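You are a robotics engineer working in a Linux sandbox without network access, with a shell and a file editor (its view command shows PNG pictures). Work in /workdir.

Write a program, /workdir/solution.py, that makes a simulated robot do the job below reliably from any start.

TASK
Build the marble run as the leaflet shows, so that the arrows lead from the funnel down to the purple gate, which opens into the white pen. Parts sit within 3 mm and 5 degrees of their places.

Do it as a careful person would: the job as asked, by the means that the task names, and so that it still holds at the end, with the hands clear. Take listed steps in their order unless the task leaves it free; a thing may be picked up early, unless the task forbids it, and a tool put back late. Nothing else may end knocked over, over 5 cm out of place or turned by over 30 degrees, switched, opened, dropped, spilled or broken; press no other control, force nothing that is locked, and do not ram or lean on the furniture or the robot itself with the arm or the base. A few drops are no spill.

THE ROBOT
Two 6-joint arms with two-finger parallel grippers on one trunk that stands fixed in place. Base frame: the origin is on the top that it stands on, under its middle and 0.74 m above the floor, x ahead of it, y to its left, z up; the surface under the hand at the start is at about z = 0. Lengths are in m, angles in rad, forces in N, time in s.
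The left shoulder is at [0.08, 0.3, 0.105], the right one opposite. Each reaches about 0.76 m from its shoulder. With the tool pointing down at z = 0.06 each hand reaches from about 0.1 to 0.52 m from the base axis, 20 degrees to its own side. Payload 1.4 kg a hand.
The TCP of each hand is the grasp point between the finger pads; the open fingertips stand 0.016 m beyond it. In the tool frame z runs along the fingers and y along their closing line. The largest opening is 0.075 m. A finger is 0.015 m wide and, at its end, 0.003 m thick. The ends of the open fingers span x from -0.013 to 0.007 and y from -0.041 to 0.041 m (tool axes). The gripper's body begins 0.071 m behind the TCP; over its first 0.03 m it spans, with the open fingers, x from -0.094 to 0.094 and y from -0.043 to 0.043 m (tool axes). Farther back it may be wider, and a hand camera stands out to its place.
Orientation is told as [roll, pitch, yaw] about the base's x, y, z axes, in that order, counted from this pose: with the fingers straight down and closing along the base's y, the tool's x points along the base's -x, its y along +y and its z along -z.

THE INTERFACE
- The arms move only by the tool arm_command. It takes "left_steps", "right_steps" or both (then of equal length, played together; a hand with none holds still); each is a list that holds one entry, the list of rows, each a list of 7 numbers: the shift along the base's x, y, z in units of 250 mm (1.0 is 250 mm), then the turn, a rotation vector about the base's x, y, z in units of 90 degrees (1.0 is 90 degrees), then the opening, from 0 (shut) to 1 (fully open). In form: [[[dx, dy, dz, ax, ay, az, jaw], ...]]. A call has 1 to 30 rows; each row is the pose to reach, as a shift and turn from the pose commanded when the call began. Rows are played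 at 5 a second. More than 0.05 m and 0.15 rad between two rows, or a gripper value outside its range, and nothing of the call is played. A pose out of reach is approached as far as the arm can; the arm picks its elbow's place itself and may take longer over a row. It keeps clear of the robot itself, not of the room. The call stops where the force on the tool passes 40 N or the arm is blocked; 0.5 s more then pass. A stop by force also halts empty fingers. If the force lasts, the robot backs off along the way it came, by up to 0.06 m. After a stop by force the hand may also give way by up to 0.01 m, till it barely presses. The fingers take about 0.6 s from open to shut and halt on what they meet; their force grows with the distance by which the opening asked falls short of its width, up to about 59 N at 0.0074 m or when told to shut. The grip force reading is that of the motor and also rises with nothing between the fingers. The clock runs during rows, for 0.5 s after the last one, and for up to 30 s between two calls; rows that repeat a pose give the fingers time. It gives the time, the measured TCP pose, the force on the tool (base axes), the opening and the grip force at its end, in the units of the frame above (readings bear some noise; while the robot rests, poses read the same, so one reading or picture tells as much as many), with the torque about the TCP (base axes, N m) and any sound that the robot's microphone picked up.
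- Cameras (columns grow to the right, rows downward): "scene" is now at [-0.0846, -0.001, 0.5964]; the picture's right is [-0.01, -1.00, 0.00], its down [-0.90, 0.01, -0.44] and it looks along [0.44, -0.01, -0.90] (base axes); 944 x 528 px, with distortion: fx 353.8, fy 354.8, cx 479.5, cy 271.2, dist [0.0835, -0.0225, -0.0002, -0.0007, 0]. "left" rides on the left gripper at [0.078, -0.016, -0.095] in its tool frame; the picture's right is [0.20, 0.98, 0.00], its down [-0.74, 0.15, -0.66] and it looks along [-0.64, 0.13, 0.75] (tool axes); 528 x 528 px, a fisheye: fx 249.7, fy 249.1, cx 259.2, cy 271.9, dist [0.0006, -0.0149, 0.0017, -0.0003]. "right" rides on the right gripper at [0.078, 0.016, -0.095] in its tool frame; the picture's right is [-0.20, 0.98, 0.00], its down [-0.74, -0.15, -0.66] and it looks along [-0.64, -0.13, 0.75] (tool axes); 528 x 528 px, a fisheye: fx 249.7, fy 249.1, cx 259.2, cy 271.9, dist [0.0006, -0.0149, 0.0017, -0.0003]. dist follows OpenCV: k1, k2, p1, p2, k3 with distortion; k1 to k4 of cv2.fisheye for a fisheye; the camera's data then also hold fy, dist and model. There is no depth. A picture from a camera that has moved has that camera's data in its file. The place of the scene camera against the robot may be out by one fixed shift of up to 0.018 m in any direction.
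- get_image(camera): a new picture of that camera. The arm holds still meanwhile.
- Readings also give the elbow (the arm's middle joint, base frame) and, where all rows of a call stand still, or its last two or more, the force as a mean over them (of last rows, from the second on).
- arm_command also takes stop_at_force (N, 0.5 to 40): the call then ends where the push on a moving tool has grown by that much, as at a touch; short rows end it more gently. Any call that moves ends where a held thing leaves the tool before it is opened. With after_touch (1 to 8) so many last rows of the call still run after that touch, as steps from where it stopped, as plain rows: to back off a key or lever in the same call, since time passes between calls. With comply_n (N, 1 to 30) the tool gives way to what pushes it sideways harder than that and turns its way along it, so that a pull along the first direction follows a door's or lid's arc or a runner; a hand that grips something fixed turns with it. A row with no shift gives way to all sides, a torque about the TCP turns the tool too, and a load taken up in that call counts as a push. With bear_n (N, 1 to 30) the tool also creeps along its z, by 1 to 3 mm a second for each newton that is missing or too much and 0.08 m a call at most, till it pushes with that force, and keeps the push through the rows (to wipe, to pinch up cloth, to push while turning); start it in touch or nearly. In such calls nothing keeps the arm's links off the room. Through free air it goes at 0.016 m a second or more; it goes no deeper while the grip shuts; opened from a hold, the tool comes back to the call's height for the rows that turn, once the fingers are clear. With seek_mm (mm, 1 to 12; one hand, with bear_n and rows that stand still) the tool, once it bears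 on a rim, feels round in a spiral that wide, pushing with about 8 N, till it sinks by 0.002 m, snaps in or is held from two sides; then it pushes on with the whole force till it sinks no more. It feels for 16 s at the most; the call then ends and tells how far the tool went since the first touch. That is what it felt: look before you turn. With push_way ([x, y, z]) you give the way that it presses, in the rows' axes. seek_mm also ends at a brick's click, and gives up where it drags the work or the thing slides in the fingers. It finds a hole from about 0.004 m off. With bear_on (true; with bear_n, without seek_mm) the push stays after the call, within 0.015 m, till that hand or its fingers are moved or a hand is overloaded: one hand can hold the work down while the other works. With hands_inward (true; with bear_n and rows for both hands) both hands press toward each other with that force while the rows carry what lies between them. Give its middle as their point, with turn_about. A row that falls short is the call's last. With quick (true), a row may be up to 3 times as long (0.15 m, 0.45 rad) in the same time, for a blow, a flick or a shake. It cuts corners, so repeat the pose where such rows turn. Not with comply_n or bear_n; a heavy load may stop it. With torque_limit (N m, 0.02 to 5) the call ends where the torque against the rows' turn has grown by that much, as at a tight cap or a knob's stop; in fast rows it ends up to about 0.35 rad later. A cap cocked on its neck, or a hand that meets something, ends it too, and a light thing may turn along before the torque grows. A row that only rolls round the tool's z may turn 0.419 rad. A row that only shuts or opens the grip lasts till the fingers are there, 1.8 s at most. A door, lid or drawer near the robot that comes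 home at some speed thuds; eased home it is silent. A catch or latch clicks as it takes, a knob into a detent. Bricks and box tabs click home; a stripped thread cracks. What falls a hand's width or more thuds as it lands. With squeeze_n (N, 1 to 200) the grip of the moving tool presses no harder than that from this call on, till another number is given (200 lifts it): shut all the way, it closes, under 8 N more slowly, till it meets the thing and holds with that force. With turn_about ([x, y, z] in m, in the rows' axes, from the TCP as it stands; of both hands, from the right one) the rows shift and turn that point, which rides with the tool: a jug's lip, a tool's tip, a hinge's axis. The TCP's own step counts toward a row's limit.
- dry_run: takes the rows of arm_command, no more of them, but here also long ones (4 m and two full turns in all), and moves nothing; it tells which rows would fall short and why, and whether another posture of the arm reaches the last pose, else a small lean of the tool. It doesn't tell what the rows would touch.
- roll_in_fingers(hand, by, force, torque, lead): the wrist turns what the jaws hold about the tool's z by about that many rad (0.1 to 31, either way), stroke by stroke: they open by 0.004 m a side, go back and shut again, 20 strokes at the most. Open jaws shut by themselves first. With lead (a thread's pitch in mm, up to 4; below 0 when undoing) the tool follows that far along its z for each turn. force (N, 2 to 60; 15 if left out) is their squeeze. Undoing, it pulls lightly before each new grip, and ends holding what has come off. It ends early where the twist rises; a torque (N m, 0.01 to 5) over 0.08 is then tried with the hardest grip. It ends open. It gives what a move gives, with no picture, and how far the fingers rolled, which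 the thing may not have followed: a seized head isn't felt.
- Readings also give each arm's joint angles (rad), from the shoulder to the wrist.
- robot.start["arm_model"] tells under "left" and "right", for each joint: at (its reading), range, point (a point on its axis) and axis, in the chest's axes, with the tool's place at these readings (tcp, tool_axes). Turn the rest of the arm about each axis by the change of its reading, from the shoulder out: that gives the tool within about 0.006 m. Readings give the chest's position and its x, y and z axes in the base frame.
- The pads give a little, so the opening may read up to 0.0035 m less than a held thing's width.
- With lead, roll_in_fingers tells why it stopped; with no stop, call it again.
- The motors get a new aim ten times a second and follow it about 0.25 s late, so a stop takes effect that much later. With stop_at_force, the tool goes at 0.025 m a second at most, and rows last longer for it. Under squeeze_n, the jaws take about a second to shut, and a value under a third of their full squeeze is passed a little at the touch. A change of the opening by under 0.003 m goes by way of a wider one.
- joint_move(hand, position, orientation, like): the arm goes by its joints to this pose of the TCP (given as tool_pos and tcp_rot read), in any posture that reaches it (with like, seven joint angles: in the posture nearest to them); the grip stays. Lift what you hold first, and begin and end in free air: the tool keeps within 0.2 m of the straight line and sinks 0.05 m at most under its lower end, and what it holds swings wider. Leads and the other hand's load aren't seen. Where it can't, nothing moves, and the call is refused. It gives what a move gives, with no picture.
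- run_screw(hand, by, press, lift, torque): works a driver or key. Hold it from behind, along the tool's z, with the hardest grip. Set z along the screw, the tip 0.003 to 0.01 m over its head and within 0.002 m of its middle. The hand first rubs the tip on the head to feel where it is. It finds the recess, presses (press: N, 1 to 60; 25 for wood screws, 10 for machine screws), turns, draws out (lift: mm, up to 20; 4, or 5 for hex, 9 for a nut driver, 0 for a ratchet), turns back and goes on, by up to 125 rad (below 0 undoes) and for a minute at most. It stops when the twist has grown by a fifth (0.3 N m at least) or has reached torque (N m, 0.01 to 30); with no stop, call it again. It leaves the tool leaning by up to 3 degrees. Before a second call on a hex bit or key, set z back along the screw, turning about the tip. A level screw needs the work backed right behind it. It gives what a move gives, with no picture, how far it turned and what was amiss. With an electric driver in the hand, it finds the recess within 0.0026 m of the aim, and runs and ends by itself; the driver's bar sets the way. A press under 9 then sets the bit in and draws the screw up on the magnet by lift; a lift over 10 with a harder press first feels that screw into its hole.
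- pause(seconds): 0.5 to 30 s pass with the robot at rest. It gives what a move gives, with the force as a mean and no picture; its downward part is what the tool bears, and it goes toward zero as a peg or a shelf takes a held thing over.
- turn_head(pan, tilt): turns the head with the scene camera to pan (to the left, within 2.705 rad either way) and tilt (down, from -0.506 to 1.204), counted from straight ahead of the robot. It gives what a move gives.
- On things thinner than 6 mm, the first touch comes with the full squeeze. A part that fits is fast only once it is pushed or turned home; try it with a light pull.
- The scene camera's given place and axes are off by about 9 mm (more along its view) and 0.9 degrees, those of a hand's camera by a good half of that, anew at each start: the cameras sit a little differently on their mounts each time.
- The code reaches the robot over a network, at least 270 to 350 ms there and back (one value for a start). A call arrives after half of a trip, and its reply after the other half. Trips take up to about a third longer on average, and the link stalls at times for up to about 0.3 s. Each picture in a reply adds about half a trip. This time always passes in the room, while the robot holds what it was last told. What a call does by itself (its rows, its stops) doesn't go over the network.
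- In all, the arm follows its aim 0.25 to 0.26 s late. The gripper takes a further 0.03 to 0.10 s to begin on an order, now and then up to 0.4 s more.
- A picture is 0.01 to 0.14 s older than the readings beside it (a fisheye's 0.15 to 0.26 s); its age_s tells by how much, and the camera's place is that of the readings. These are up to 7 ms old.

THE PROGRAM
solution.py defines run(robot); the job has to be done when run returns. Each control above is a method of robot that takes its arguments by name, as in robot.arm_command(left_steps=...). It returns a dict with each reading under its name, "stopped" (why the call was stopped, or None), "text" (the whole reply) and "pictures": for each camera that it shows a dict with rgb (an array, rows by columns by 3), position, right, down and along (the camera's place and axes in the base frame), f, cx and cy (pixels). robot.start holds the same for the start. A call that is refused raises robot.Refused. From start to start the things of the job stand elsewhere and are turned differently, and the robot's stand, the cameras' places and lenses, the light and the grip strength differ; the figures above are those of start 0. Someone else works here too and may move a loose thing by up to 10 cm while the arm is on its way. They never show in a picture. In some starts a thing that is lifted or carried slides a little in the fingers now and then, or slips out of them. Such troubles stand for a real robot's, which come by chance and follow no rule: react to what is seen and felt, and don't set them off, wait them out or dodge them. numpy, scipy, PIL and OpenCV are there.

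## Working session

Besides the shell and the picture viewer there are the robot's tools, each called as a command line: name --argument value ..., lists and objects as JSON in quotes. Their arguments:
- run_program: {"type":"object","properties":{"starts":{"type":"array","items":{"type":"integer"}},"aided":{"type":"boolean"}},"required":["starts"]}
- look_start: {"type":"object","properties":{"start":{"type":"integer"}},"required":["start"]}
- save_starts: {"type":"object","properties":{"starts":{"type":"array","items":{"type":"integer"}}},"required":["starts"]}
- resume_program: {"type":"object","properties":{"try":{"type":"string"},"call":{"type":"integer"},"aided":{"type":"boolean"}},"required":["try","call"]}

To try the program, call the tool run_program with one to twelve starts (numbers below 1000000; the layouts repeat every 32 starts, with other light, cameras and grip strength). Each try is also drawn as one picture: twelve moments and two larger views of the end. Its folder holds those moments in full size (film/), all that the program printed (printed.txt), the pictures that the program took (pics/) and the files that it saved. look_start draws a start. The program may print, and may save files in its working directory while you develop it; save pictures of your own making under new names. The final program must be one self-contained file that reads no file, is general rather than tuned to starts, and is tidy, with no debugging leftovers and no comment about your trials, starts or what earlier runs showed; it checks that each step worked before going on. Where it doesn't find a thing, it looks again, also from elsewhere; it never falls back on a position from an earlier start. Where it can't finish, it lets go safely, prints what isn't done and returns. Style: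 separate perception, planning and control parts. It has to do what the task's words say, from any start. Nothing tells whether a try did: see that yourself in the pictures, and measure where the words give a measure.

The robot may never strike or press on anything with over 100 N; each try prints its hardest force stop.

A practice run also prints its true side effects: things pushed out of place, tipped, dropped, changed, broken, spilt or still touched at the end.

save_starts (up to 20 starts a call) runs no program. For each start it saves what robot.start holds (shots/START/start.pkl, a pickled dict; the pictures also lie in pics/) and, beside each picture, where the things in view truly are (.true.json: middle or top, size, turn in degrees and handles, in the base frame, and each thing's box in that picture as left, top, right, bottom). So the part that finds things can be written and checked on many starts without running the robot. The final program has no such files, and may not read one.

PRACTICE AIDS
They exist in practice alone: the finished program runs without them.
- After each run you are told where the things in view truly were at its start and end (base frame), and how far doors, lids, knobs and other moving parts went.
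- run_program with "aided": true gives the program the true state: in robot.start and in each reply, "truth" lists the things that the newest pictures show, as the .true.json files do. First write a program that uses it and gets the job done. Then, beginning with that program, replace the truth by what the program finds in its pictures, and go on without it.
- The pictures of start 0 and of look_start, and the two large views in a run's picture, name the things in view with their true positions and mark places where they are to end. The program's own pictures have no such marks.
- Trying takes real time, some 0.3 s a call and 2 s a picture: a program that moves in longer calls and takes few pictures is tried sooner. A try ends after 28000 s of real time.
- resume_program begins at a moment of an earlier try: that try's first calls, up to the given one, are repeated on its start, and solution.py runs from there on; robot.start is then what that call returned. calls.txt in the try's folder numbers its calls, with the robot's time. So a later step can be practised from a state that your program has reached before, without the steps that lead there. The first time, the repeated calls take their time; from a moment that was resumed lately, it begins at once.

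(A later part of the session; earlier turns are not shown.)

```bash
cd /workdir/dev; cat src/70_job.py
```

```text
# ======================================================================================
# The job
# ======================================================================================

HOVER = SPIGOT + 7 * MM
SEATING_PUSH = -6.0 * UP
SEAT_SEARCH = MM * np.array([(0, 0, 0), (0, 0, 0)] + circle(1.6, 0)[::2])
GAP_TOLERANCE = 2.5 * MM
GATE_TOLERANCE = 2.5 * DEG
EMPTY = 10 * MM  # shut fingers that read less hold nothing
MAX_SETBACKS = 12
MAX_STEPS = 100

# Swing of each parked arm, then the head's pan and tilt; between them they show the whole table.
OUTLOOKS = ((0.0, 0.0, 1.0), (-0.5, 0.0, 1.0), (-0.5, 0.6, 1.0), (-0.5, -0.6, 1.0), (0.7, 0.0, 1.15))
SCOUTED = ((0.2, 0.05), (0.4, 0.0), (0.5, 0.25), (0.35, 0.5), (0.1, 0.5))  # x, and y to the hand's side


class Job:
    def __init__(self, robot):
        self.robot = robot
        self.world = World(robot.start)
        self.planner = Planner(self.world)
        self.arms = {hand: Arm(robot, hand) for hand in self.world.hands.values()}
        self.slots = design_slots()
        self.built = False
        self.calibrated = set()
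        self.head = None
        self.searched = None  # what was still missing after the last full search
        self.aimed_at = None  # hand and pose of the last hold that was chosen
        self.way_out = None  # hand, opening and run that lead off the part that the fingers are at

    # ---- looking ----

    def picture(self, camera):
        return self.world.take_in(camera, self.robot.get_image(camera=camera)["pictures"][camera])

    def look(self, hand):
        return self.world.fit(self.picture(hand.name))

    def scene(self, outlook):
        swing, *head = outlook
        for hand in self.arms:
            self.park(hand, swing * SIDE[hand.name])
        if head != self.head:
            self.robot.turn_head(pan=head[0], tilt=head[1])
            self.head = head
        return self.picture("scene")

    def forget(self, thing):
        self.world.forget(thing)
        for slot in self.slots:
            if slot.part is thing:
                slot.part = None

    def disbelieve(self, thing, sight):
        """Gives up a part that a close look does not bear out; the same look may show where it is now."""
        self.world.mirages.append((thing.kind, thing.pose[:3, 3]))
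        self.forget(thing)
        self.world.complete(sight)
        raise Setback(f"the {thing.kind.name} is not to be seen where it was")

    def all_found(self):
        missing = self.world.missing() - Counter([DISH])
        return not missing or missing == self.searched

    def survey(self):
        """Brings the belief up to date with the table, looking from elsewhere for what is missing."""
        world, doubted = self.world, []
        for outlook in OUTLOOKS:
            sight = self.scene(outlook)
            if not world.things:
                world.table_y = table_edges(sight.picture, inverse(sight.camera.pose))
            else:
                world.fit(sight)
            if world.all_of(BOARD) and not sight.confirms(world.board):
                world.follow_board(sight)
            for thing in filter(sight.denies, world.loose_parts()):
                print(f"The {thing.kind.name} is no longer where it was.")
                self.forget(thing)
            doubted += [slot.part for slot in self.slots if sight.denies(slot.part) and slot.part not in doubted]
            world.complete(sight)
            if self.all_found():
                break
        self.park_both()
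        if not world.all_of(BOARD):
            raise Setback("the board is not to be seen")
        for thing in doubted:
            self.verify(thing)
        for hand in self.arms:
            self.scout(hand)
        self.searched = world.missing() - Counter([DISH])

    def scout(self, hand):
        """While a part is missing, looks for it with a hand's camera, first where it was last."""
        world = self.world
        last = [world.lost[kind] * [1, 1, 0] for kind in world.missing() if kind in world.lost]
        for point in last + [np.array([x, y * SIDE[hand.name], 0]) for x, y in SCOUTED]:
            if self.all_found() or not set(world.missing()) & set(PARTS.values()):
                break
            self.calibrate(hand)
            if sight := self.look_at(hand, point, 0.15):
                world.complete(sight)
        self.park(hand)

    def hands_for(self, thing):
        """Yields the hands that may look at a thing, the handier first, with the other one parked."""
        for hand in sorted(self.arms, key=lambda hand: abs(length(thing.pose[:3, 3] - ARM_FOOT[hand.name]) - 0.3)):
            self.park_both()
            self.calibrate(hand)
            yield hand

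    def close_look(self, thing):
        for hand in self.hands_for(thing):
            if sight := self.look_at(hand, carry(thing.pose, thing.kind.shape.middle[None])[0], 0.1):
                return sight
        return None

    def verify(self, thing):
        """Looks from near by at a seated part that the scene camera did not see in its place."""
        sight = self.close_look(thing)
        if sight and sight.denies(thing):
            self.disbelieve(thing, sight)
        self.park_both()

    def examine(self, thing):
        """Finds a part that had gone missing anew from near by, where it shows whether it stands or lies."""
        world, count = self.world, len(self.world.all_of(thing.kind))
        thing.stance_known = True
        if sight := self.close_look(thing):
            self.forget(thing)
            world.complete(sight)
            if len(world.all_of(thing.kind)) < count:
                world.things.append(thing)
                if not sight.confirms(thing):
                    self.disbelieve(thing, sight)

    def look_at(self, hand, point, distance, shunned=()):
        """Takes a look with a hand's camera, if possible not from the shunned places; None if there is no view."""
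        margin = (15 if hand in self.calibrated else 45) * MM
        joints = self.planner.vantage(hand, point, distance, margin, shunned)
        path = None if joints is None else self.planner.route(hand, joints, FULL_OPENING)
        if path is None:
            return None
        self.arms[hand].set_opening(FULL_OPENING)
        self.arms[hand].follow(path)
        return self.look(hand)

    def calibrate(self, hand):
        """Learns where a hand truly is from a few looks at known things, before it comes near any."""
        if hand not in self.calibrated:
            parts = sorted((thing for thing in self.world.things if thing.kind in PARTS.values()),
                           key=lambda thing: length(thing.pose[:2, 3] - [0.32, 0.2 * SIDE[hand.name]]))
            earlier = []
            for thing in parts[:1] + [self.world.board] + parts[1:3]:
                self.look_at(hand, thing.pose[:3, 3], 0.1, earlier)
                earlier.append(hand.camera.pose[:3, 3])
            self.calibrated.add(hand)

    def inspect(self, hand, thing, turn_doubt):
        """Looks at a chute or the gate from near by until it is sure which way it points."""
        point, earlier = carry(thing.pose, 20 * MM * UP[None])[0], []
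        for _ in range(6):
            if thing.heading_known and thing.doubt[5] < turn_doubt:
                break
            behind_spout = [point - thing.pose[:3, 0] + UP] * (2 if thing.votes.any() and len(thing.kind.sockets) == 1 else 0)
            thing.blur(NUDGE * (thing.parent is None))
            sight = self.look_at(hand, point, 0.06, earlier + behind_spout)
            if sight is None:
                break
            if sight.denies(thing):
                self.disbelieve(thing, sight)
            earlier.append(hand.camera.pose[:3, 3])
            self.world.judge_heading(sight, thing)
            self.world.fit(sight)

    def find_heading(self, thing):
        for hand in self.hands_for(thing):
            self.inspect(hand, thing, 3.0 * DEG)
            if thing.heading_known:
                break
        thing.heading_known = True

    def recheck_heading(self, sight, thing):
        """Lets one more look judge which way a part points."""
        if thing.kind.headings:
            before = thing.pose
            self.world.judge_heading(sight, thing, least=25 * DEG)
            thing.heading_known = True
            if miss(before, thing.pose) > 10 * MM:
                raise Setback(f"the {thing.kind.name} points another way than it seemed to")

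    # ---- moving ----

    def travel(self, hand, joints, load=None):
        path = self.planner.route(hand, joints, max(hand.width, self.arms[hand].opening), load)
        if path is None:
            raise Setback(f"no free way for the {hand.name} arm")
        self.arms[hand].follow(path)

    def park(self, hand, swing=0.0):
        parked = PARKED + [swing, 0, 0, 0, 0, 0]
        if np.abs(hand.joints - parked).max() > 0.05:
            self.travel(hand, parked)
        self.arms[hand].get_in_step()

    def park_both(self):
        """Parks the arm that is out of its place first."""
        for hand in sorted(self.arms, key=lambda hand: -np.abs(hand.joints - PARKED).max()):
            self.park(hand)

    def unfold(self):
        """Raises both arms from their start, out of the scene camera's view."""
        for hand, arm in self.arms.items():
            arm.get_in_step()
            for goal in (np.r_[hand.joints[0], PARKED[1:]], PARKED):
                arm.follow(np.linspace(hand.joints, goal, 2 + int(np.abs(goal - hand.joints).max() / 0.08))[1:])

    # ---- one carry ----

    def choose_hold(self, hand, thing, holds, width, on_tower):
        choice = self.planner.best_hold(hand, thing, holds, width, on_tower)
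        if choice is None:
            raise Setback(f"the {hand.name} hand has no room at the {thing.kind.name}")
        self.aimed_at = hand, choice[0]
        return choice

    def take(self, move):
        hand, thing, arm = move.hand, move.thing, self.arms[move.hand]
        on_tower = thing.pose[2, 3] > FIRST_FOOT / 2
        hold, way = self.choose_hold(hand, thing, (thing.pose @ move.grasp)[None], move.width, on_tower)
        arm.set_opening(way.opening(move.width))
        self.travel(hand, hand.solve(way.entry(hold)))
        thing.blur(NUDGE)
        for _ in range(3):
            sight = self.look(hand)
            if not sight.confirms(thing):
                self.disbelieve(thing, sight)
            hold = thing.pose @ move.grasp
            if miss(hand.pose, way.entry(hold)) < 6 * MM:
                break
            arm.reach(way.entry(hold), 2 * MM)
        self.recheck_heading(sight, thing)
        arm.reach(way.entry(hold), 3 * MM, tries=2)
        self.way_out = hand, arm.opening, way
        arm.reach(hold, 1.5 * MM)
        if miss(hand.pose, hold) > 6 * MM:
            raise Setback(f"the fingers did not get around the {thing.kind.name}")
        grasp = inverse(thing.pose) @ hand.pose
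        arm.set_opening(0.0)
        if move.width == SPIGOT_WIDTH and hand.width > TUBE_WIDTH - 3 * MM:
            move.width = TUBE_WIDTH
        if abs(hand.width + PAD_GIVE - move.width) > 3 * MM:
            raise Setback(f"the fingers did not close on the {thing.kind.name}")
        local, yaw_doubt = inverse(grasp), thing.doubt[5]
        local[1, 3] = inverse(move.grasp)[1, 3]
        thing.attach(hand, local, IN_HAND)
        thing.blur(np.r_[0, 0, 0, 0, 0, yaw_doubt * (not thing.kind.round)], local[:3, :3])
        self.way_out = None
        arm.straight(shifted(hand.pose, way.lift(on_tower)))
        self.check_load(hand, thing)

    def check_load(self, hand, thing, doubt=1.0, insist=True):
        """Sees how a part lies in the fingers now."""
        thing.blur(doubt * IN_HAND)
        sight = self.picture(hand.name)
        if hand.width < EMPTY:
            raise Setback(f"the {thing.kind.name} has slipped out of the fingers")
        self.world.follow_slide(sight, thing)
        if not self.world.fit(sight).confirms(thing) and insist:
            raise Setback(f"the {thing.kind.name} is not in the fingers as it should be")
        return sight

    def seat_of(self, slot):
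        """The pose in which a part sits on the spigots below its slot, as they really stand."""
        pose = self.world.board.pose @ slot.on_board
        if slot.storey == 0:
            return pose
        below = [next(other for other in self.slots if other.storey == slot.storey - 1 and peg in other.pegs)
                 for peg in slot.pegs]
        spigots = np.array([carry(other.part.pose, np.array([[other.kind.sockets[other.pegs.index(peg)], 0, STOREY]]))[0]
                            for peg, other in zip(slot.pegs, below)])
        run = spigots[-1] - spigots[0]
        return upright(*spigots.mean(0), np.arctan2(run[1], run[0]) if len(spigots) > 1 else yaw_of(pose))

    def bring(self, move):
        """Carries the held part over its goal; gives the turn of a round part there, and the way."""
        hand, thing, on_tower = move.hand, move.thing, move.slot is not None
        goal = self.seat_of(move.slot) if on_tower else move.goal
        turns = upright(0, 0, 0, (yaw_of(move.goal) - yaw_of(goal) + AROUND) if thing.kind.round else np.zeros(1))
        hold, way = self.choose_hold(hand, thing, goal @ turns @ inverse(thing.local), move.width, on_tower)
        turn = inverse(goal) @ hold @ thing.local
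        self.travel(hand, hand.solve(shifted(hold, way.lift(on_tower))), thing)
        sight, tower = self.check_load(hand, thing, insist=on_tower), self.world.tower()
        if on_tower and any(map(sight.denies, tower)) and not any(map(sight.confirms, tower)):
            raise Setback("the board is not to be seen where it was")
        return turn, way

    def put_down(self, move):
        hand, thing, arm = move.hand, move.thing, self.arms[move.hand]
        turn, way = self.bring(move)
        hold = move.goal @ turn @ inverse(thing.local)
        arm.reach(shifted(hold, 5 * MM * UP), 2 * MM)
        arm.straight(hold, stride=4 * MM, push=-3.0 * UP)
        self.let_go(move, way, thing.pose if thing.fallen else upright(*thing.pose[:2, 3], 0, yaw_of(thing.pose)))
        sight = self.look(hand)
        if not sight.confirms(thing):
            self.disbelieve(thing, sight)

    def unload(self, hand, thing):
        move = self.planner.unloading(hand, thing)
        if move is None:
            raise Setback(f"there is no free place for the {thing.kind.name}")
        self.put_down(move)

    def lower_on(self, move, turn, aside):
        """One try at putting the held part on its spigots; gives how far aside it came down if it meets a rim."""
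        hand, thing, slot, arm = move.hand, move.thing, move.slot, self.arms[move.hand]

        def hold(height, aside=0.0):
            return shifted(self.seat_of(slot) @ turn, aside + height * UP) @ inverse(thing.local)

        for _ in range(3):
            arm.straight(hold(HOVER), stride=5 * MM)
            self.check_load(hand, thing, 0.5)
            if miss(hand.pose, hold(HOVER)) < 4 * MM:
                break
        arm.straight(hold(SPIGOT + 1.5 * MM, aside), hold(2 * MM, aside), stride=2.2 * MM)
        if self.gap_under(thing, slot) < 7 * MM:
            arm.straight(hold(0.0), stride=4 * MM, push=SEATING_PUSH)
        arm.relax()
        thing.blur(0.7 * IN_HAND)
        self.look(hand)
        if self.gap_under(thing, slot) < 4.5 * MM:
            return None
        astray = (thing.pose[:3, 3] - self.seat_of(slot)[:3, 3] - aside) * [1, 1, 0]
        arm.straight(shifted(hand.pose, (hold(HOVER + 8 * MM) - hand.pose)[2, 3] * UP), stride=6 * MM)
        return astray

    def seat(self, move):
        turn, way = self.bring(move)
        trim = np.zeros(3)
        for aside in SEAT_SEARCH:
            astray = self.lower_on(move, turn, aside + trim)
            if astray is None:
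                break
            trim = np.clip(0.5 * (trim - astray), -1.5 * MM, 1.5 * MM)
        else:
            raise Setback(f"the {move.thing.kind.name} would not go on to its spigot")
        self.let_go(move, way, self.settled(move.thing, move.slot))
        if move.slot in self.slots:
            self.check_seat(move.hand, move.thing, move.slot)

    def gap_under(self, thing, slot):
        sockets = np.array([[x, 0, 0] for x in thing.kind.sockets])
        return (carry(thing.pose, sockets) - carry(self.seat_of(slot), sockets))[:, 2].max()

    def settled(self, thing, slot):
        """The pose of a part that sits fully on its spigots; on a single one it may have any turn."""
        seat = self.seat_of(slot)
        return seat if len(slot.pegs) == 2 else upright(*seat[:3, 3], yaw_of(thing.pose))

    def let_go(self, move, way, pose):
        hand, arm = move.hand, self.arms[move.hand]
        arm.relax()
        move.thing.attach(None, pose, (1.5 if move.slot else 3.0) * NUDGE)
        self.way_out = hand, way.opening(move.width), way
        self.back_off()

    def back_off(self):
        (hand, opening, way), self.way_out = self.way_out, None
        self.arms[hand].set_opening(opening)
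        self.arms[hand].straight(way.entry(hand.pose))

    def check_seat(self, hand, thing, slot):
        """Measures how a part sits that has been let go; unless it sits right, it stays a loose one."""
        board, turnable = self.world.board, bool(thing.kind.headings) and len(slot.pegs) == 1

        def attach(sigma):
            thing.attach(board, inverse(board.pose) @ self.settled(thing, slot), sigma)

        try:
            attach(spread((0.7, 0.7, 2.0), (1.0, 1.0, 3.0 if turnable else 0.3)))
            board.blur(spread((0.5, 0.5, 0), (0, 0, 0.2)))
            sight = self.look(hand)
            if sight.denies(thing):
                raise Setback(f"the {thing.kind.name} did not stay in its place")
            self.recheck_heading(sight, thing)
            if self.gap_under(thing, slot) > GAP_TOLERANCE:
                raise Setback(f"the {thing.kind.name} does not sit down fully")
            if turnable:
                self.inspect(hand, thing, 0.8 * DEG)
                thing.heading_known = True
                if abs(wrap(yaw_of(thing.pose) - yaw_of(board.pose @ slot.on_board))) > GATE_TOLERANCE:
                    raise Setback(f"the {thing.kind.name} is not turned right")
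        except Setback:
            thing.attach(None, thing.pose, spread(1.0, 0.7))
            raise
        attach(spread(0.3, (0.3, 0.3, 1.0 if turnable else 0.15)))
        slot.part = thing

    def withdraw(self):
        """Gets both hands empty and away from the work, whatever they were doing."""
        if self.way_out:
            self.back_off()
        for thing in [thing for thing in self.world.things if isinstance(thing.parent, Hand)]:
            hand = thing.parent
            if hand.width < EMPTY:
                self.forget(thing)
            else:
                self.unload(hand, thing)
        self.park_both()

    # ---- the whole ----

    def open_slots(self):
        """The unfilled slots of the lowest storey that has any."""
        empty = [slot for slot in self.slots if slot.part is None]
        return [slot for slot in empty if slot.storey == empty[0].storey]

    def advance(self, slots):
        """Takes the next step toward filling these slots."""
        for thing in self.world.loose_parts():
            if not thing.stance_known:
                return self.examine(thing)
            if not thing.heading_known and thing.kind in [slot.kind for slot in slots]:
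                return self.find_heading(thing)
        move = self.planner.next_move(slots)
        if move is None:
            raise Setback("no way to go on with the " + ", ".join(map(str, slots)))
        if move.hand not in self.calibrated:
            return self.calibrate(move.hand)
        if not move.thing.heading_known:
            return self.find_heading(move.thing)
        self.take(move)
        if move.slot:
            self.seat(move)
        elif move.goal is None:
            self.unload(move.hand, move.thing)
        else:
            self.put_down(move)

    def step(self):
        self.withdraw()
        self.survey()
        if self.open_slots():
            self.advance(self.open_slots())
        else:
            self.built = True

    def attempt(self, action):
        """Whether an action went through; a setback is told and noted for the plans that follow."""
        self.aimed_at = None
        try:
            action()
            return True
        except (Setback, self.robot.Refused) as setback:
            print(f"Setback: {setback}.")
        self.planner.failures += [self.aimed_at] if self.aimed_at else []
        self.searched = None
        for arm in self.arms.values():
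            arm.rest()
        return False

    def run(self):
        self.attempt(self.unfold)
        setbacks = 0
        for _ in range(MAX_STEPS):
            setbacks += not self.attempt(self.step)
            if self.built:
                return print("The marble run is built.")
            if setbacks == MAX_SETBACKS:
                break
        any(self.attempt(self.withdraw) for _ in range(3))
        print("Not done:", ", ".join(str(slot) for slot in self.slots if slot.part is None))


def run(robot):
    Job(robot).run()
```

```bash
cd /workdir/dev; cat src/36_world.py
```

```text
# ======================================================================================
# Perception: one Kalman filter over the arms' errors, the cameras' mounts and the things
# ======================================================================================

TABLE_X = (-0.03, 0.72)
FALLEN = 35 * DEG  # a part that leans by more does not tip back on to its foot


def spread(shift, turn):
    """Six standard deviations, from mm and degrees (one number or three each)."""
    return np.r_[np.ones(3) * shift * MM, np.ones(3) * turn * DEG]


IN_HAND = spread((1.5, 0.3, 1.5), (0.7, 2.0, 0.7))  # of a held part, in the hand's axes, after a grip or a carry
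NUDGE = spread((1.5, 1.5, 0), (0, 0, 1.0))          # of a loose thing, between two visits


class Belief:
    """A Gaussian belief over blocks of six numbers."""

    def __init__(self):
        self.mean, self.cov = np.zeros(0), np.zeros((0, 0))

    def add(self, sigma):
        block = slice(len(self.mean), len(self.mean) + 6)
        self.mean, self.cov = np.pad(self.mean, (0, 6)), np.pad(self.cov, (0, 6))
        self.blur(block, sigma)
        return block

    def blur(self, block, sigma, axes=np.eye(3)):
        root = np.kron(np.eye(2), axes) * sigma
        self.cov[block, block] += root @ root.T

    def tie(self, block, rows):
        """Lets a new block's error follow the others: by rows times theirs."""
        mix = np.eye(len(self.mean))
        mix[block] += rows
        self.cov = mix @ self.cov @ mix.T

    def fade(self, block, keep, sigma):
        """Keeps only a share of what is known of a block whose spread, unobserved, is sigma."""
        self.mean[block] *= keep
        self.cov[block] *= keep
        self.cov[:, block] *= keep
        self.blur(block, sigma * np.sqrt(1 - keep ** 2))


class Node:
    """An estimated pose: an anchor in the parent's axes (or the base frame), and a step from it."""

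    def __init__(self, belief, parent, anchor, sigma):
        self.belief, self.parent, self.anchor = belief, parent, anchor
        self.block = belief.add(sigma)

    def attach(self, parent, anchor, sigma):
        self.parent, self.anchor = parent, anchor
        self.belief.fade(self.block, 0.0, sigma)

    def blur(self, sigma, axes=np.eye(3)):
        """Adds doubt along the parent's axes, or along other axes given in those."""
        self.belief.blur(self.block, sigma, axes)

    @property
    def doubt(self):
        return np.sqrt(np.abs(np.diag(self.belief.cov)[self.block]))

    @property
    def local(self):
        return stepped(self.anchor, self.belief.mean[self.block])

    @property
    def pose(self):
        return self.parent.pose @ self.local if self.parent else self.local

    def twists(self):
        """How the pose moves (the origin's velocity, then the turn) with each number of the belief."""
        twists = self.parent.twists() if self.parent else np.zeros((6, len(self.belief.mean)))
        axes = self.parent.pose[:3, :3] if self.parent else np.eye(3)
        twists[:, self.block] = np.block([[axes, np.cross(self.pose[:3, 3], axes.T).T], [0 * axes, axes]])
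        return twists


class Thing(Node):
    """A thing on the table (no parent), in a hand or seated on the board."""
    ON_TABLE = spread((8, 8, 0), (0, 0, 4))
    ASKEW = spread((0, 0, 2), (3, 3, 3))  # more, if it does not simply stand there

    def __init__(self, belief, kind, pose, camera):
        super().__init__(belief, None, pose, self.ON_TABLE)
        self.kind = kind
        self.heading_known = not kind.headings
        self.stance_known = True  # whether it stands or lies
        self.votes = np.zeros(len(kind.headings))  # for each turn from its present heading
        twists, ray = camera.twists(), pose[:3, 3] - camera.pose[:3, 3]
        moves = twists[:3] + np.cross(twists[3:].T, pose[:3, 3]).T
        belief.tie(self.block, np.r_[moves - np.outer(ray / ray[2], moves[2]), UP[:, None] * twists[3:]])
        self.blur(self.ASKEW * (pose[2, 3] > MM))

    @property
    def fallen(self):
        return lean_of(self.pose) > FALLEN


class Hand:
    """Where a hand truly is for its joint readings."""
    DRIFT = np.array([2.0, 3.0, 3.0, 3.0, 3.0, 2.0]) * 1e-3  # joint errors that change with posture

    def __init__(self, belief, name, read_pose, camera_pose):
        self.belief, self.name = belief, name
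        self.foot = Node(belief, None, frame(place=ARM_FOOT[name]), spread((8, 4, 4), (0.5, 1.0, 0.1)))
        self.offset = belief.add(np.array([0.7, 0.8, 1.0, 2.2, 2.0, 2.5]) * DEG)
        self.drift = belief.add(self.DRIFT)
        self.camera = Node(belief, self, inverse(read_pose) @ camera_pose, spread(4, 0.25))
        self.joints, self.slack, self.width = self.read_joints(read_pose), np.zeros(6), FULL_OPENING

    def read_joints(self, read_pose):
        return solve_joints(shifted(read_pose, -ARM_FOOT[self.name]))

    def read_pose(self, joints):
        return shifted(link_poses(joints)[..., -1, :, :], ARM_FOOT[self.name])

    def moved_to(self, read_pose):
        change = self.read_joints(read_pose) - self.joints
        if np.isfinite(change).all():
            self.joints = self.joints + change
            self.slack = np.clip(self.slack - change, -BACKLASH, BACKLASH)
            self.belief.fade(self.drift, np.exp(-0.01 - length(change) / 1.5), self.DRIFT)

    @property
    def error(self):
        return self.belief.mean[self.offset] + self.belief.mean[self.drift] + self.slack

    def links(self, joints):
        """True poses of the joints and the hand at some readings."""
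        return self.foot.pose @ link_poses(joints + self.error)

    def solve(self, poses):
        """The readings at which the hand truly has these poses."""
        return solve_joints(inverse(self.foot.pose) @ poses) - self.error

    @property
    def pose(self):
        return self.links(self.joints)[-1]

    def twists(self):
        twists = self.foot.twists()
        twists[:, self.offset] = twists[:, self.drift] = joint_twists(self.links(self.joints))
        return twists

    def gripper(self):
        """Shapes and poses of the two fingers, then of the body."""
        pose = self.pose
        return [(FINGERS[side], pose @ upright(0, side * self.width / 2)) for side in (1, -1)] + [(GRIPPER_BODY, pose)]

    def balls(self, joints, opening, load=None):
        """Balls (..., n, 4) that cover the arm, then the hand, its fingers and its load."""
        links = self.links(joints)
        own = [HAND_BALLS, [np.r_[carry(self.camera.local, CAMERA_BALL[None, :3])[0], CAMERA_BALL[3]]], finger_balls(opening)]
        if load:
            skin = load.kind.shape.points
            own.append(np.pad(carry(load.local, skin[::len(skin) // 45]), ((0, 0), (0, 1))))
        own = np.concatenate(own)
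        centres = np.concatenate([carry(links[..., joint, :, :], np.array([place])) for joint, place, _ in ARM_BALLS]
                                 + [carry(links[..., -1, :, :], own[:, :3])], -2)
        radii = np.r_[[radius for _, _, radius in ARM_BALLS], own[:, 3]]
        return np.concatenate([centres, np.broadcast_to(radii[:, None], centres.shape[:-1] + (1,))], -1)

    def screens(self, camera):
        """Balls that may hide things from a camera; its own gripper is drawn exactly and so left out."""
        balls, links = self.balls(self.joints, self.width), self.links(self.joints)
        upper_arm = np.linspace(self.foot.pose[:3, 3] - 0.05 * UP, links[2, :3, 3], 10)
        return np.r_[np.c_[upper_arm, np.full(10, 0.05)], balls[:len(ARM_BALLS)] if camera is self.camera else balls]


@dataclass
class Sight:
    """A picture after it has been fitted."""
    picture: Picture
    camera: Node
    shown: dict = field(default_factory=dict)    # thing: number of outline points in view
    support: dict = field(default_factory=dict)  # thing: share of them that lie on an edge

    def confirms(self, thing):
        return self.shown.get(thing, 0) >= 12 and self.support[thing] >= 0.5

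    def denies(self, thing):
        return self.shown.get(thing, 0) >= 25 and self.support[thing] < 0.35


class World:
    """All that is known of the robot and the table."""
    EDGE_SIGMA = 0.6      # pixels
    EDGES_PER_BODY = 25   # neighbouring edge points err alike, so more than these add nothing
    HEADING_MARGIN = 22   # mm^2

    def __init__(self, start):
        self.belief = Belief()
        self.hands = {name: Hand(self.belief, name, tool_pose(start, name), Picture(start["pictures"][name]).pose)
                      for name in HANDS}
        self.head = Node(self.belief, None, np.eye(4), spread(8, 0.2))
        self.cameras = {name: hand.camera for name, hand in self.hands.items()}
        self.cameras["scene"] = Node(self.belief, self.head, np.eye(4), spread(5, 0.5))
        self.whites = {}
        self.things = []
        self.mirages = []  # kind and place of what a close look did not bear out
        self.lost = {}     # kind: where such a part was when it went missing
        self.table_y = (-0.35, 0.35)

    def all_of(self, kind):
        return [thing for thing in self.things if thing.kind is kind]

    def loose_parts(self):
        return [thing for thing in self.things if thing.kind in PARTS.values() and thing.parent is None]

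    @property
    def board(self):
        return self.all_of(BOARD)[0]

    def tower(self):
        return [thing for thing in self.things if self.board in (thing, thing.parent)]

    def forget(self, thing):
        self.things.remove(thing)
        self.lost[thing.kind] = thing.pose[:3, 3]

    def bodies(self, camera, but=None):
        """Shapes and poses, in a camera's axes, of the things and then of the camera's own gripper."""
        bodies = [(thing.kind.shape, thing.pose) for thing in self.things if thing is not but]
        bodies += camera.parent.gripper() if isinstance(camera.parent, Hand) else []
        view = inverse(camera.pose)
        return [(shape, view @ pose) for shape, pose in bodies]

    def screened(self, camera, points):
        """Whether an arm stands between a camera and points given in its axes."""
        balls = np.concatenate([hand.screens(camera) for hand in self.hands.values()])
        centres = carry(inverse(camera.pose), balls[:, :3])
        along = unit(points) @ centres.T
        return ((length(centres) ** 2 - along ** 2 < (balls[:, 3] + 5 * MM) ** 2)
                & (along > balls[:, 3]) & (along < length(points)[:, None])).any(1)

    def take_in(self, name, data):
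        """Starts a sight from a camera's new picture."""
        picture, camera = Picture(data), self.cameras[name]
        if name in self.hands:
            self.hands[name].moved_to(picture.pose @ inverse(camera.anchor))
        else:
            self.head.anchor = picture.pose
            self.head.blur(spread(0.7, 0.07))
        table = np.array(list(itertools.product(np.arange(0, 0.7, 0.015), np.arange(*self.table_y, 0.015), [0])))
        points = carry(inverse(camera.pose), table)
        points = points[picture.shows(points)]
        points = points[cast(self.bodies(camera), unit(points))[0] > length(points)]
        white = table_grey(picture.sample(picture.project(points))) if len(points) >= 20 else None
        if white is not None:
            self.whites[name] = white
        picture.balance(self.whites.get(name, np.full(3, 150.0)))
        return Sight(picture, camera)

    def fit(self, sight):
        """Corrects the belief so that the outlines of things and fingers lie on the picture's edges."""
        picture, camera, belief = sight.picture, sight.camera, self.belief
        movers = self.things + [camera.parent] * 2 * isinstance(camera.parent, Hand)
        wanted = [i for i, mover in enumerate(movers) if getattr(mover, "kind", None) not in (LEAFLET, DISH)]
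        values, vectors = np.linalg.eigh(belief.cov)
        root = (vectors * np.sqrt(np.abs(values)))[:, values > 1e-14]
        camera_twists = camera.twists()
        twists = np.array([(mover.twists() - camera_twists) @ root for mover in movers])
        prior, step = belief.mean.copy(), self._first_guess(sight, twists)
        for shrink in 0.6 ** np.arange(8):
            belief.mean = prior + root @ step
            bodies = self.bodies(camera)
            borders = outline(picture, bodies, wanted)
            points = borders.seen_from([pose for _, pose in bodies])
            unsure = np.array([not getattr(mover, "heading_known", True) for mover in movers])
            keep = ~self.screened(camera, points) & ~(unsure[borders.body] & np.isin(borders.inner, INK))
            borders, points = borders[keep], points[keep]
            if not len(borders):
                belief.mean = prior
                return sight
            pull = np.einsum("ni,nij->nj", borders.normal, picture.slopes(points)) @ camera.pose[:3, :3].T
            rows = np.einsum("ni,nij->nj", np.c_[pull, np.cross(carry(camera.pose, points), pull)], twists[borders.body])
            spans = np.maximum(3, shrink * np.clip(3 + 2.5 * length(rows), 6, 24))
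            offsets, quality = find_edges(picture, borders, picture.project(points), spans)
            counts = np.bincount(borders.body, minlength=len(movers))
            trust = (quality * np.minimum(1, self.EDGES_PER_BODY / counts[borders.body])
                     * np.where(borders.inner == COLOUR["brown"], 0.15, 1) / (self.EDGE_SIGMA * spans / 3) ** 2)
            offsets = offsets + rows @ step
            for width in (1.0, 0.7, 0.5, 0.4, 0.33):
                weights = trust / (1 + ((offsets - rows @ step) / (width * spans)) ** 2) ** 2
                certainty = np.eye(len(step)) + rows.T @ (rows * weights[:, None])
                step = np.linalg.solve(certainty, rows.T @ (weights * offsets))
            if spans.max() <= 3:
                break
        belief.mean, belief.cov = prior + root @ step, root @ np.linalg.solve(certainty, root.T)
        on_edge = ramp(quality, 0, 2 * ANY_EDGE) * (np.abs(offsets - rows @ step) < 1.5)
        plain = ~np.isin(borders.inner, INK)
        for index, thing in enumerate(self.things):
            own = (borders.body == index) & plain
            sight.shown[thing], sight.support[thing] = own.sum(), on_edge[own].sum() / max(own.sum(), 1)
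        return sight

    def _first_guess(self, sight, twists):
        """Where the camera may be far off, a step of the belief that puts the things on their colours."""
        picture, pose = sight.picture, sight.camera.pose
        standing = [i for i, thing in enumerate(self.things) if thing.kind.probes and thing.parent is None]
        if not standing:
            return np.zeros(twists.shape[2])
        common = twists[standing].mean(0)
        hand = self.bodies(sight.camera)[len(self.things):]
        probes, doubt = [], 0.0
        for thing in (self.things[i] for i in standing if self.things[i].kind is not LEAFLET):
            for colour, points in thing.kind.probes.items():
                points = carry(thing.pose, MM * np.array(points, float))
                seen = carry(inverse(pose), points)
                points = points[picture.shows(seen, 20) & np.isinf(cast(hand, unit(seen))[0])]
                if len(points):
                    moves = common[:3] + np.cross(common[3:].T, points[:, None]).swapaxes(1, 2)
                    probes.append((colour, points, moves))
                    doubt = max(doubt, np.sqrt((moves[0] ** 2).sum()) * picture.focal[0] / length(points[0] - pose[:3, 3]))
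        if doubt < 10:
            return np.zeros(twists.shape[2])
        basis = np.linalg.svd(common, full_matrices=False)[2]
        random, middle, width = np.random.default_rng(0), np.zeros(6), 1.2 * np.eye(6)
        for softness in (9, 6, 4, 3, 2):
            trials = middle + random.normal(size=(500, 6)) @ width
            score = -0.3 * (trials ** 2).sum(1)
            for colour, points, moves in probes:
                moved = carry(inverse(pose), points + np.einsum("nij,tj->tni", moves @ basis.T, trials))
                layer = cv2.GaussianBlur(picture.colour_map(colour), (0, 0), softness)
                score += picture.sample(picture.project(moved), layer).sum(1)
            best = trials[np.argsort(-score)[:40]]
            middle, width = best.mean(0), 1.3 * np.linalg.cholesky(np.cov(best.T) + 1e-4 * np.eye(6)).T
        return middle @ basis

    def _seeds(self, sight, kind, taken):
        """Rough poses at which the picture may show a kind; one that went missing may lie, or be on the board."""
        margin, eye = kind.shape.reach + 20 * MM, sight.camera.pose[:3, 3]
        overhead = Overhead(sight.picture, inverse(sight.camera.pose),
                            *((low - margin, high + margin) for low, high in (TABLE_X, self.table_y)))

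        def usable(seeds):
            seeds = [seed for seed in seeds if TABLE_X[0] < seed[0, 3] < TABLE_X[1] and self.table_y[0] < seed[1, 3] < self.table_y[1]]
            if kind in self.lost:
                raised = [shifted(seed, (eye - seed[:3, 3]) * BOARD_TOP / eye[2]) for seed in seeds]
                deck = Room([(BOARD.blocks[:1], board.pose) for board in self.all_of(BOARD)])
                seeds = [high if deck.gaps(high[None, :3, 3])[0] < MM else low for low, high in zip(seeds, raised)]
            return list(itertools.islice((seed for seed in seeds if not taken.holds(kind, seed)), 16))

        seeds = usable(colour_seeds(overhead, kind) if kind.probes else rim_seeds(overhead, 27.5 * MM, 42 * MM))
        if kind not in self.lost:
            return seeds
        blobs = seeds[:3] if kind.probes else sorted(
            usable(pale_seeds(overhead)), key=lambda seed: length(seed[:3, 3] - self.lost[kind]))[:5]
        return seeds + [blob @ fall for blob in blobs for fall in kind.falls]

    def search(self, sight, kind):
        """Poses of things of a kind that the picture shows and that are not known yet, the best first."""
        if kind is LEAFLET:
            return self._seeds(sight, kind, Room())[:1]
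        taken = Room([(thing.kind.blocks, thing.pose) for thing in self.things])
        view, others, trials, found = inverse(sight.camera.pose), self.bodies(sight.camera), [], []
        for seed in self._seeds(sight, kind, taken):
            lying = lean_of(seed) > FALLEN
            score, pose, _ = polish(sight.picture, view, kind, seed, others, turns=3 if lying else 1)
            disproved = sum(seen is kind and length(place - pose[:3, 3]) < 12 * MM for seen, place in self.mirages)
            trials.append((score - 0.15 * disproved - 0.05 * lying, pose))
        remoteness = 0.15 * sight.picture.fisheye  # in a hand's picture, what is far shows too little of itself
        for score, pose in sorted(trials, key=lambda trial: remoteness * np.log(length((view @ trial[1])[:3, 3])) - trial[0]):
            if score > 0.45 and not taken.holds(kind, pose):
                found.append(pose)
                taken.add(kind.blocks, pose)
        return found

    def missing(self):
        return EXPECTED - Counter(thing.kind for thing in self.things)

    def complete(self, sight):
        """Adds those of the missing things that the picture clearly shows."""
        known = len(self.things)
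        for kind, count in self.missing().items():
            for pose in self.search(sight, kind)[:count]:
                self.things.append(Thing(self.belief, kind, pose, sight.camera))
                self.things[-1].stance_known = kind not in self.lost or length(pose[:3, 3] - sight.camera.pose[:3, 3]) < 0.35
        if len(self.things) > known:
            self.fit(sight)
            self.things[known:] = [thing for thing in self.things[known:]
                                   if thing.kind in (LEAFLET, DISH) or sight.support.get(thing, 0) >= 0.55]

    def follow_board(self, sight):
        """Moves the board, with all that is on it, to where the picture shows it, if it has been shifted."""
        board, camera, trials = self.board, sight.camera, []
        anchor = board.anchor
        for x, y in itertools.product(np.roll(np.arange(-5, 6), -5) * 24 * MM, repeat=2):
            board.anchor = shifted(anchor, (x, y, 0))
            trials.append(polish(sight.picture, inverse(camera.pose), BOARD, board.pose, self.bodies(camera, board), turns=3))
        board.anchor = anchor
        score, pose, _ = max(trials, key=lambda trial: trial[0])
        if score > trials[0][2] + 0.2:
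            board.attach(None, pose, Thing.ON_TABLE)
            self.fit(sight)

    def follow_slide(self, sight, thing):
        """Moves a held part along the finger pads to where the picture shows it, if it has slid there."""
        hand, camera = thing.parent, sight.camera
        pads = frame(hand.pose[:3, :3] @ axis_turn(0, np.pi / 2), carry(hand.pose, -PAD * UP[None])[0])
        trials = []
        for pivot in np.array([0, -18, 18, -36, 36]) * DEG:
            trials.append(polish(sight.picture, inverse(camera.pose), thing.kind,
                                 pads @ upright(0, 0, 0, pivot) @ inverse(pads) @ thing.pose,
                                 self.bodies(camera, thing), pads[:3, :3], turns=4))
            if trials[0][0] > 0.5:
                break
        score, pose, _ = max(trials, key=lambda trial: trial[0])
        if score > trials[0][2] + 0.12:
            thing.attach(hand, inverse(hand.pose) @ pose, IN_HAND)

    def judge_heading(self, sight, thing, least=0.0):
        """Turns a chute or the gate to the heading that suits the looks at it best, and notes if that is sure.

        Turns under least are left out.
        """
        kind, camera = thing.kind, sight.camera
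        thing.votes += heading_scores(sight.picture, kind, inverse(camera.pose) @ thing.pose, self.bodies(camera, thing))
        turns, best = np.array(kind.headings), thing.votes.argmax()
        margin = thing.votes[best] - thing.votes[np.abs(wrap(turns - turns[best])) > 35 * DEG].max()
        if thing.votes[best] > thing.votes[0] + 3 and abs(wrap(turns[best])) > least:
            thing.anchor = frame(thing.anchor[:3, :3] @ axis_turn(2, turns[best]), thing.anchor[:3, 3])
            thing.votes = np.roll(thing.votes, -best)
            thing.blur(spread(0, (0, 0, 6)))
        thing.heading_known = margin > self.HEADING_MARGIN
```

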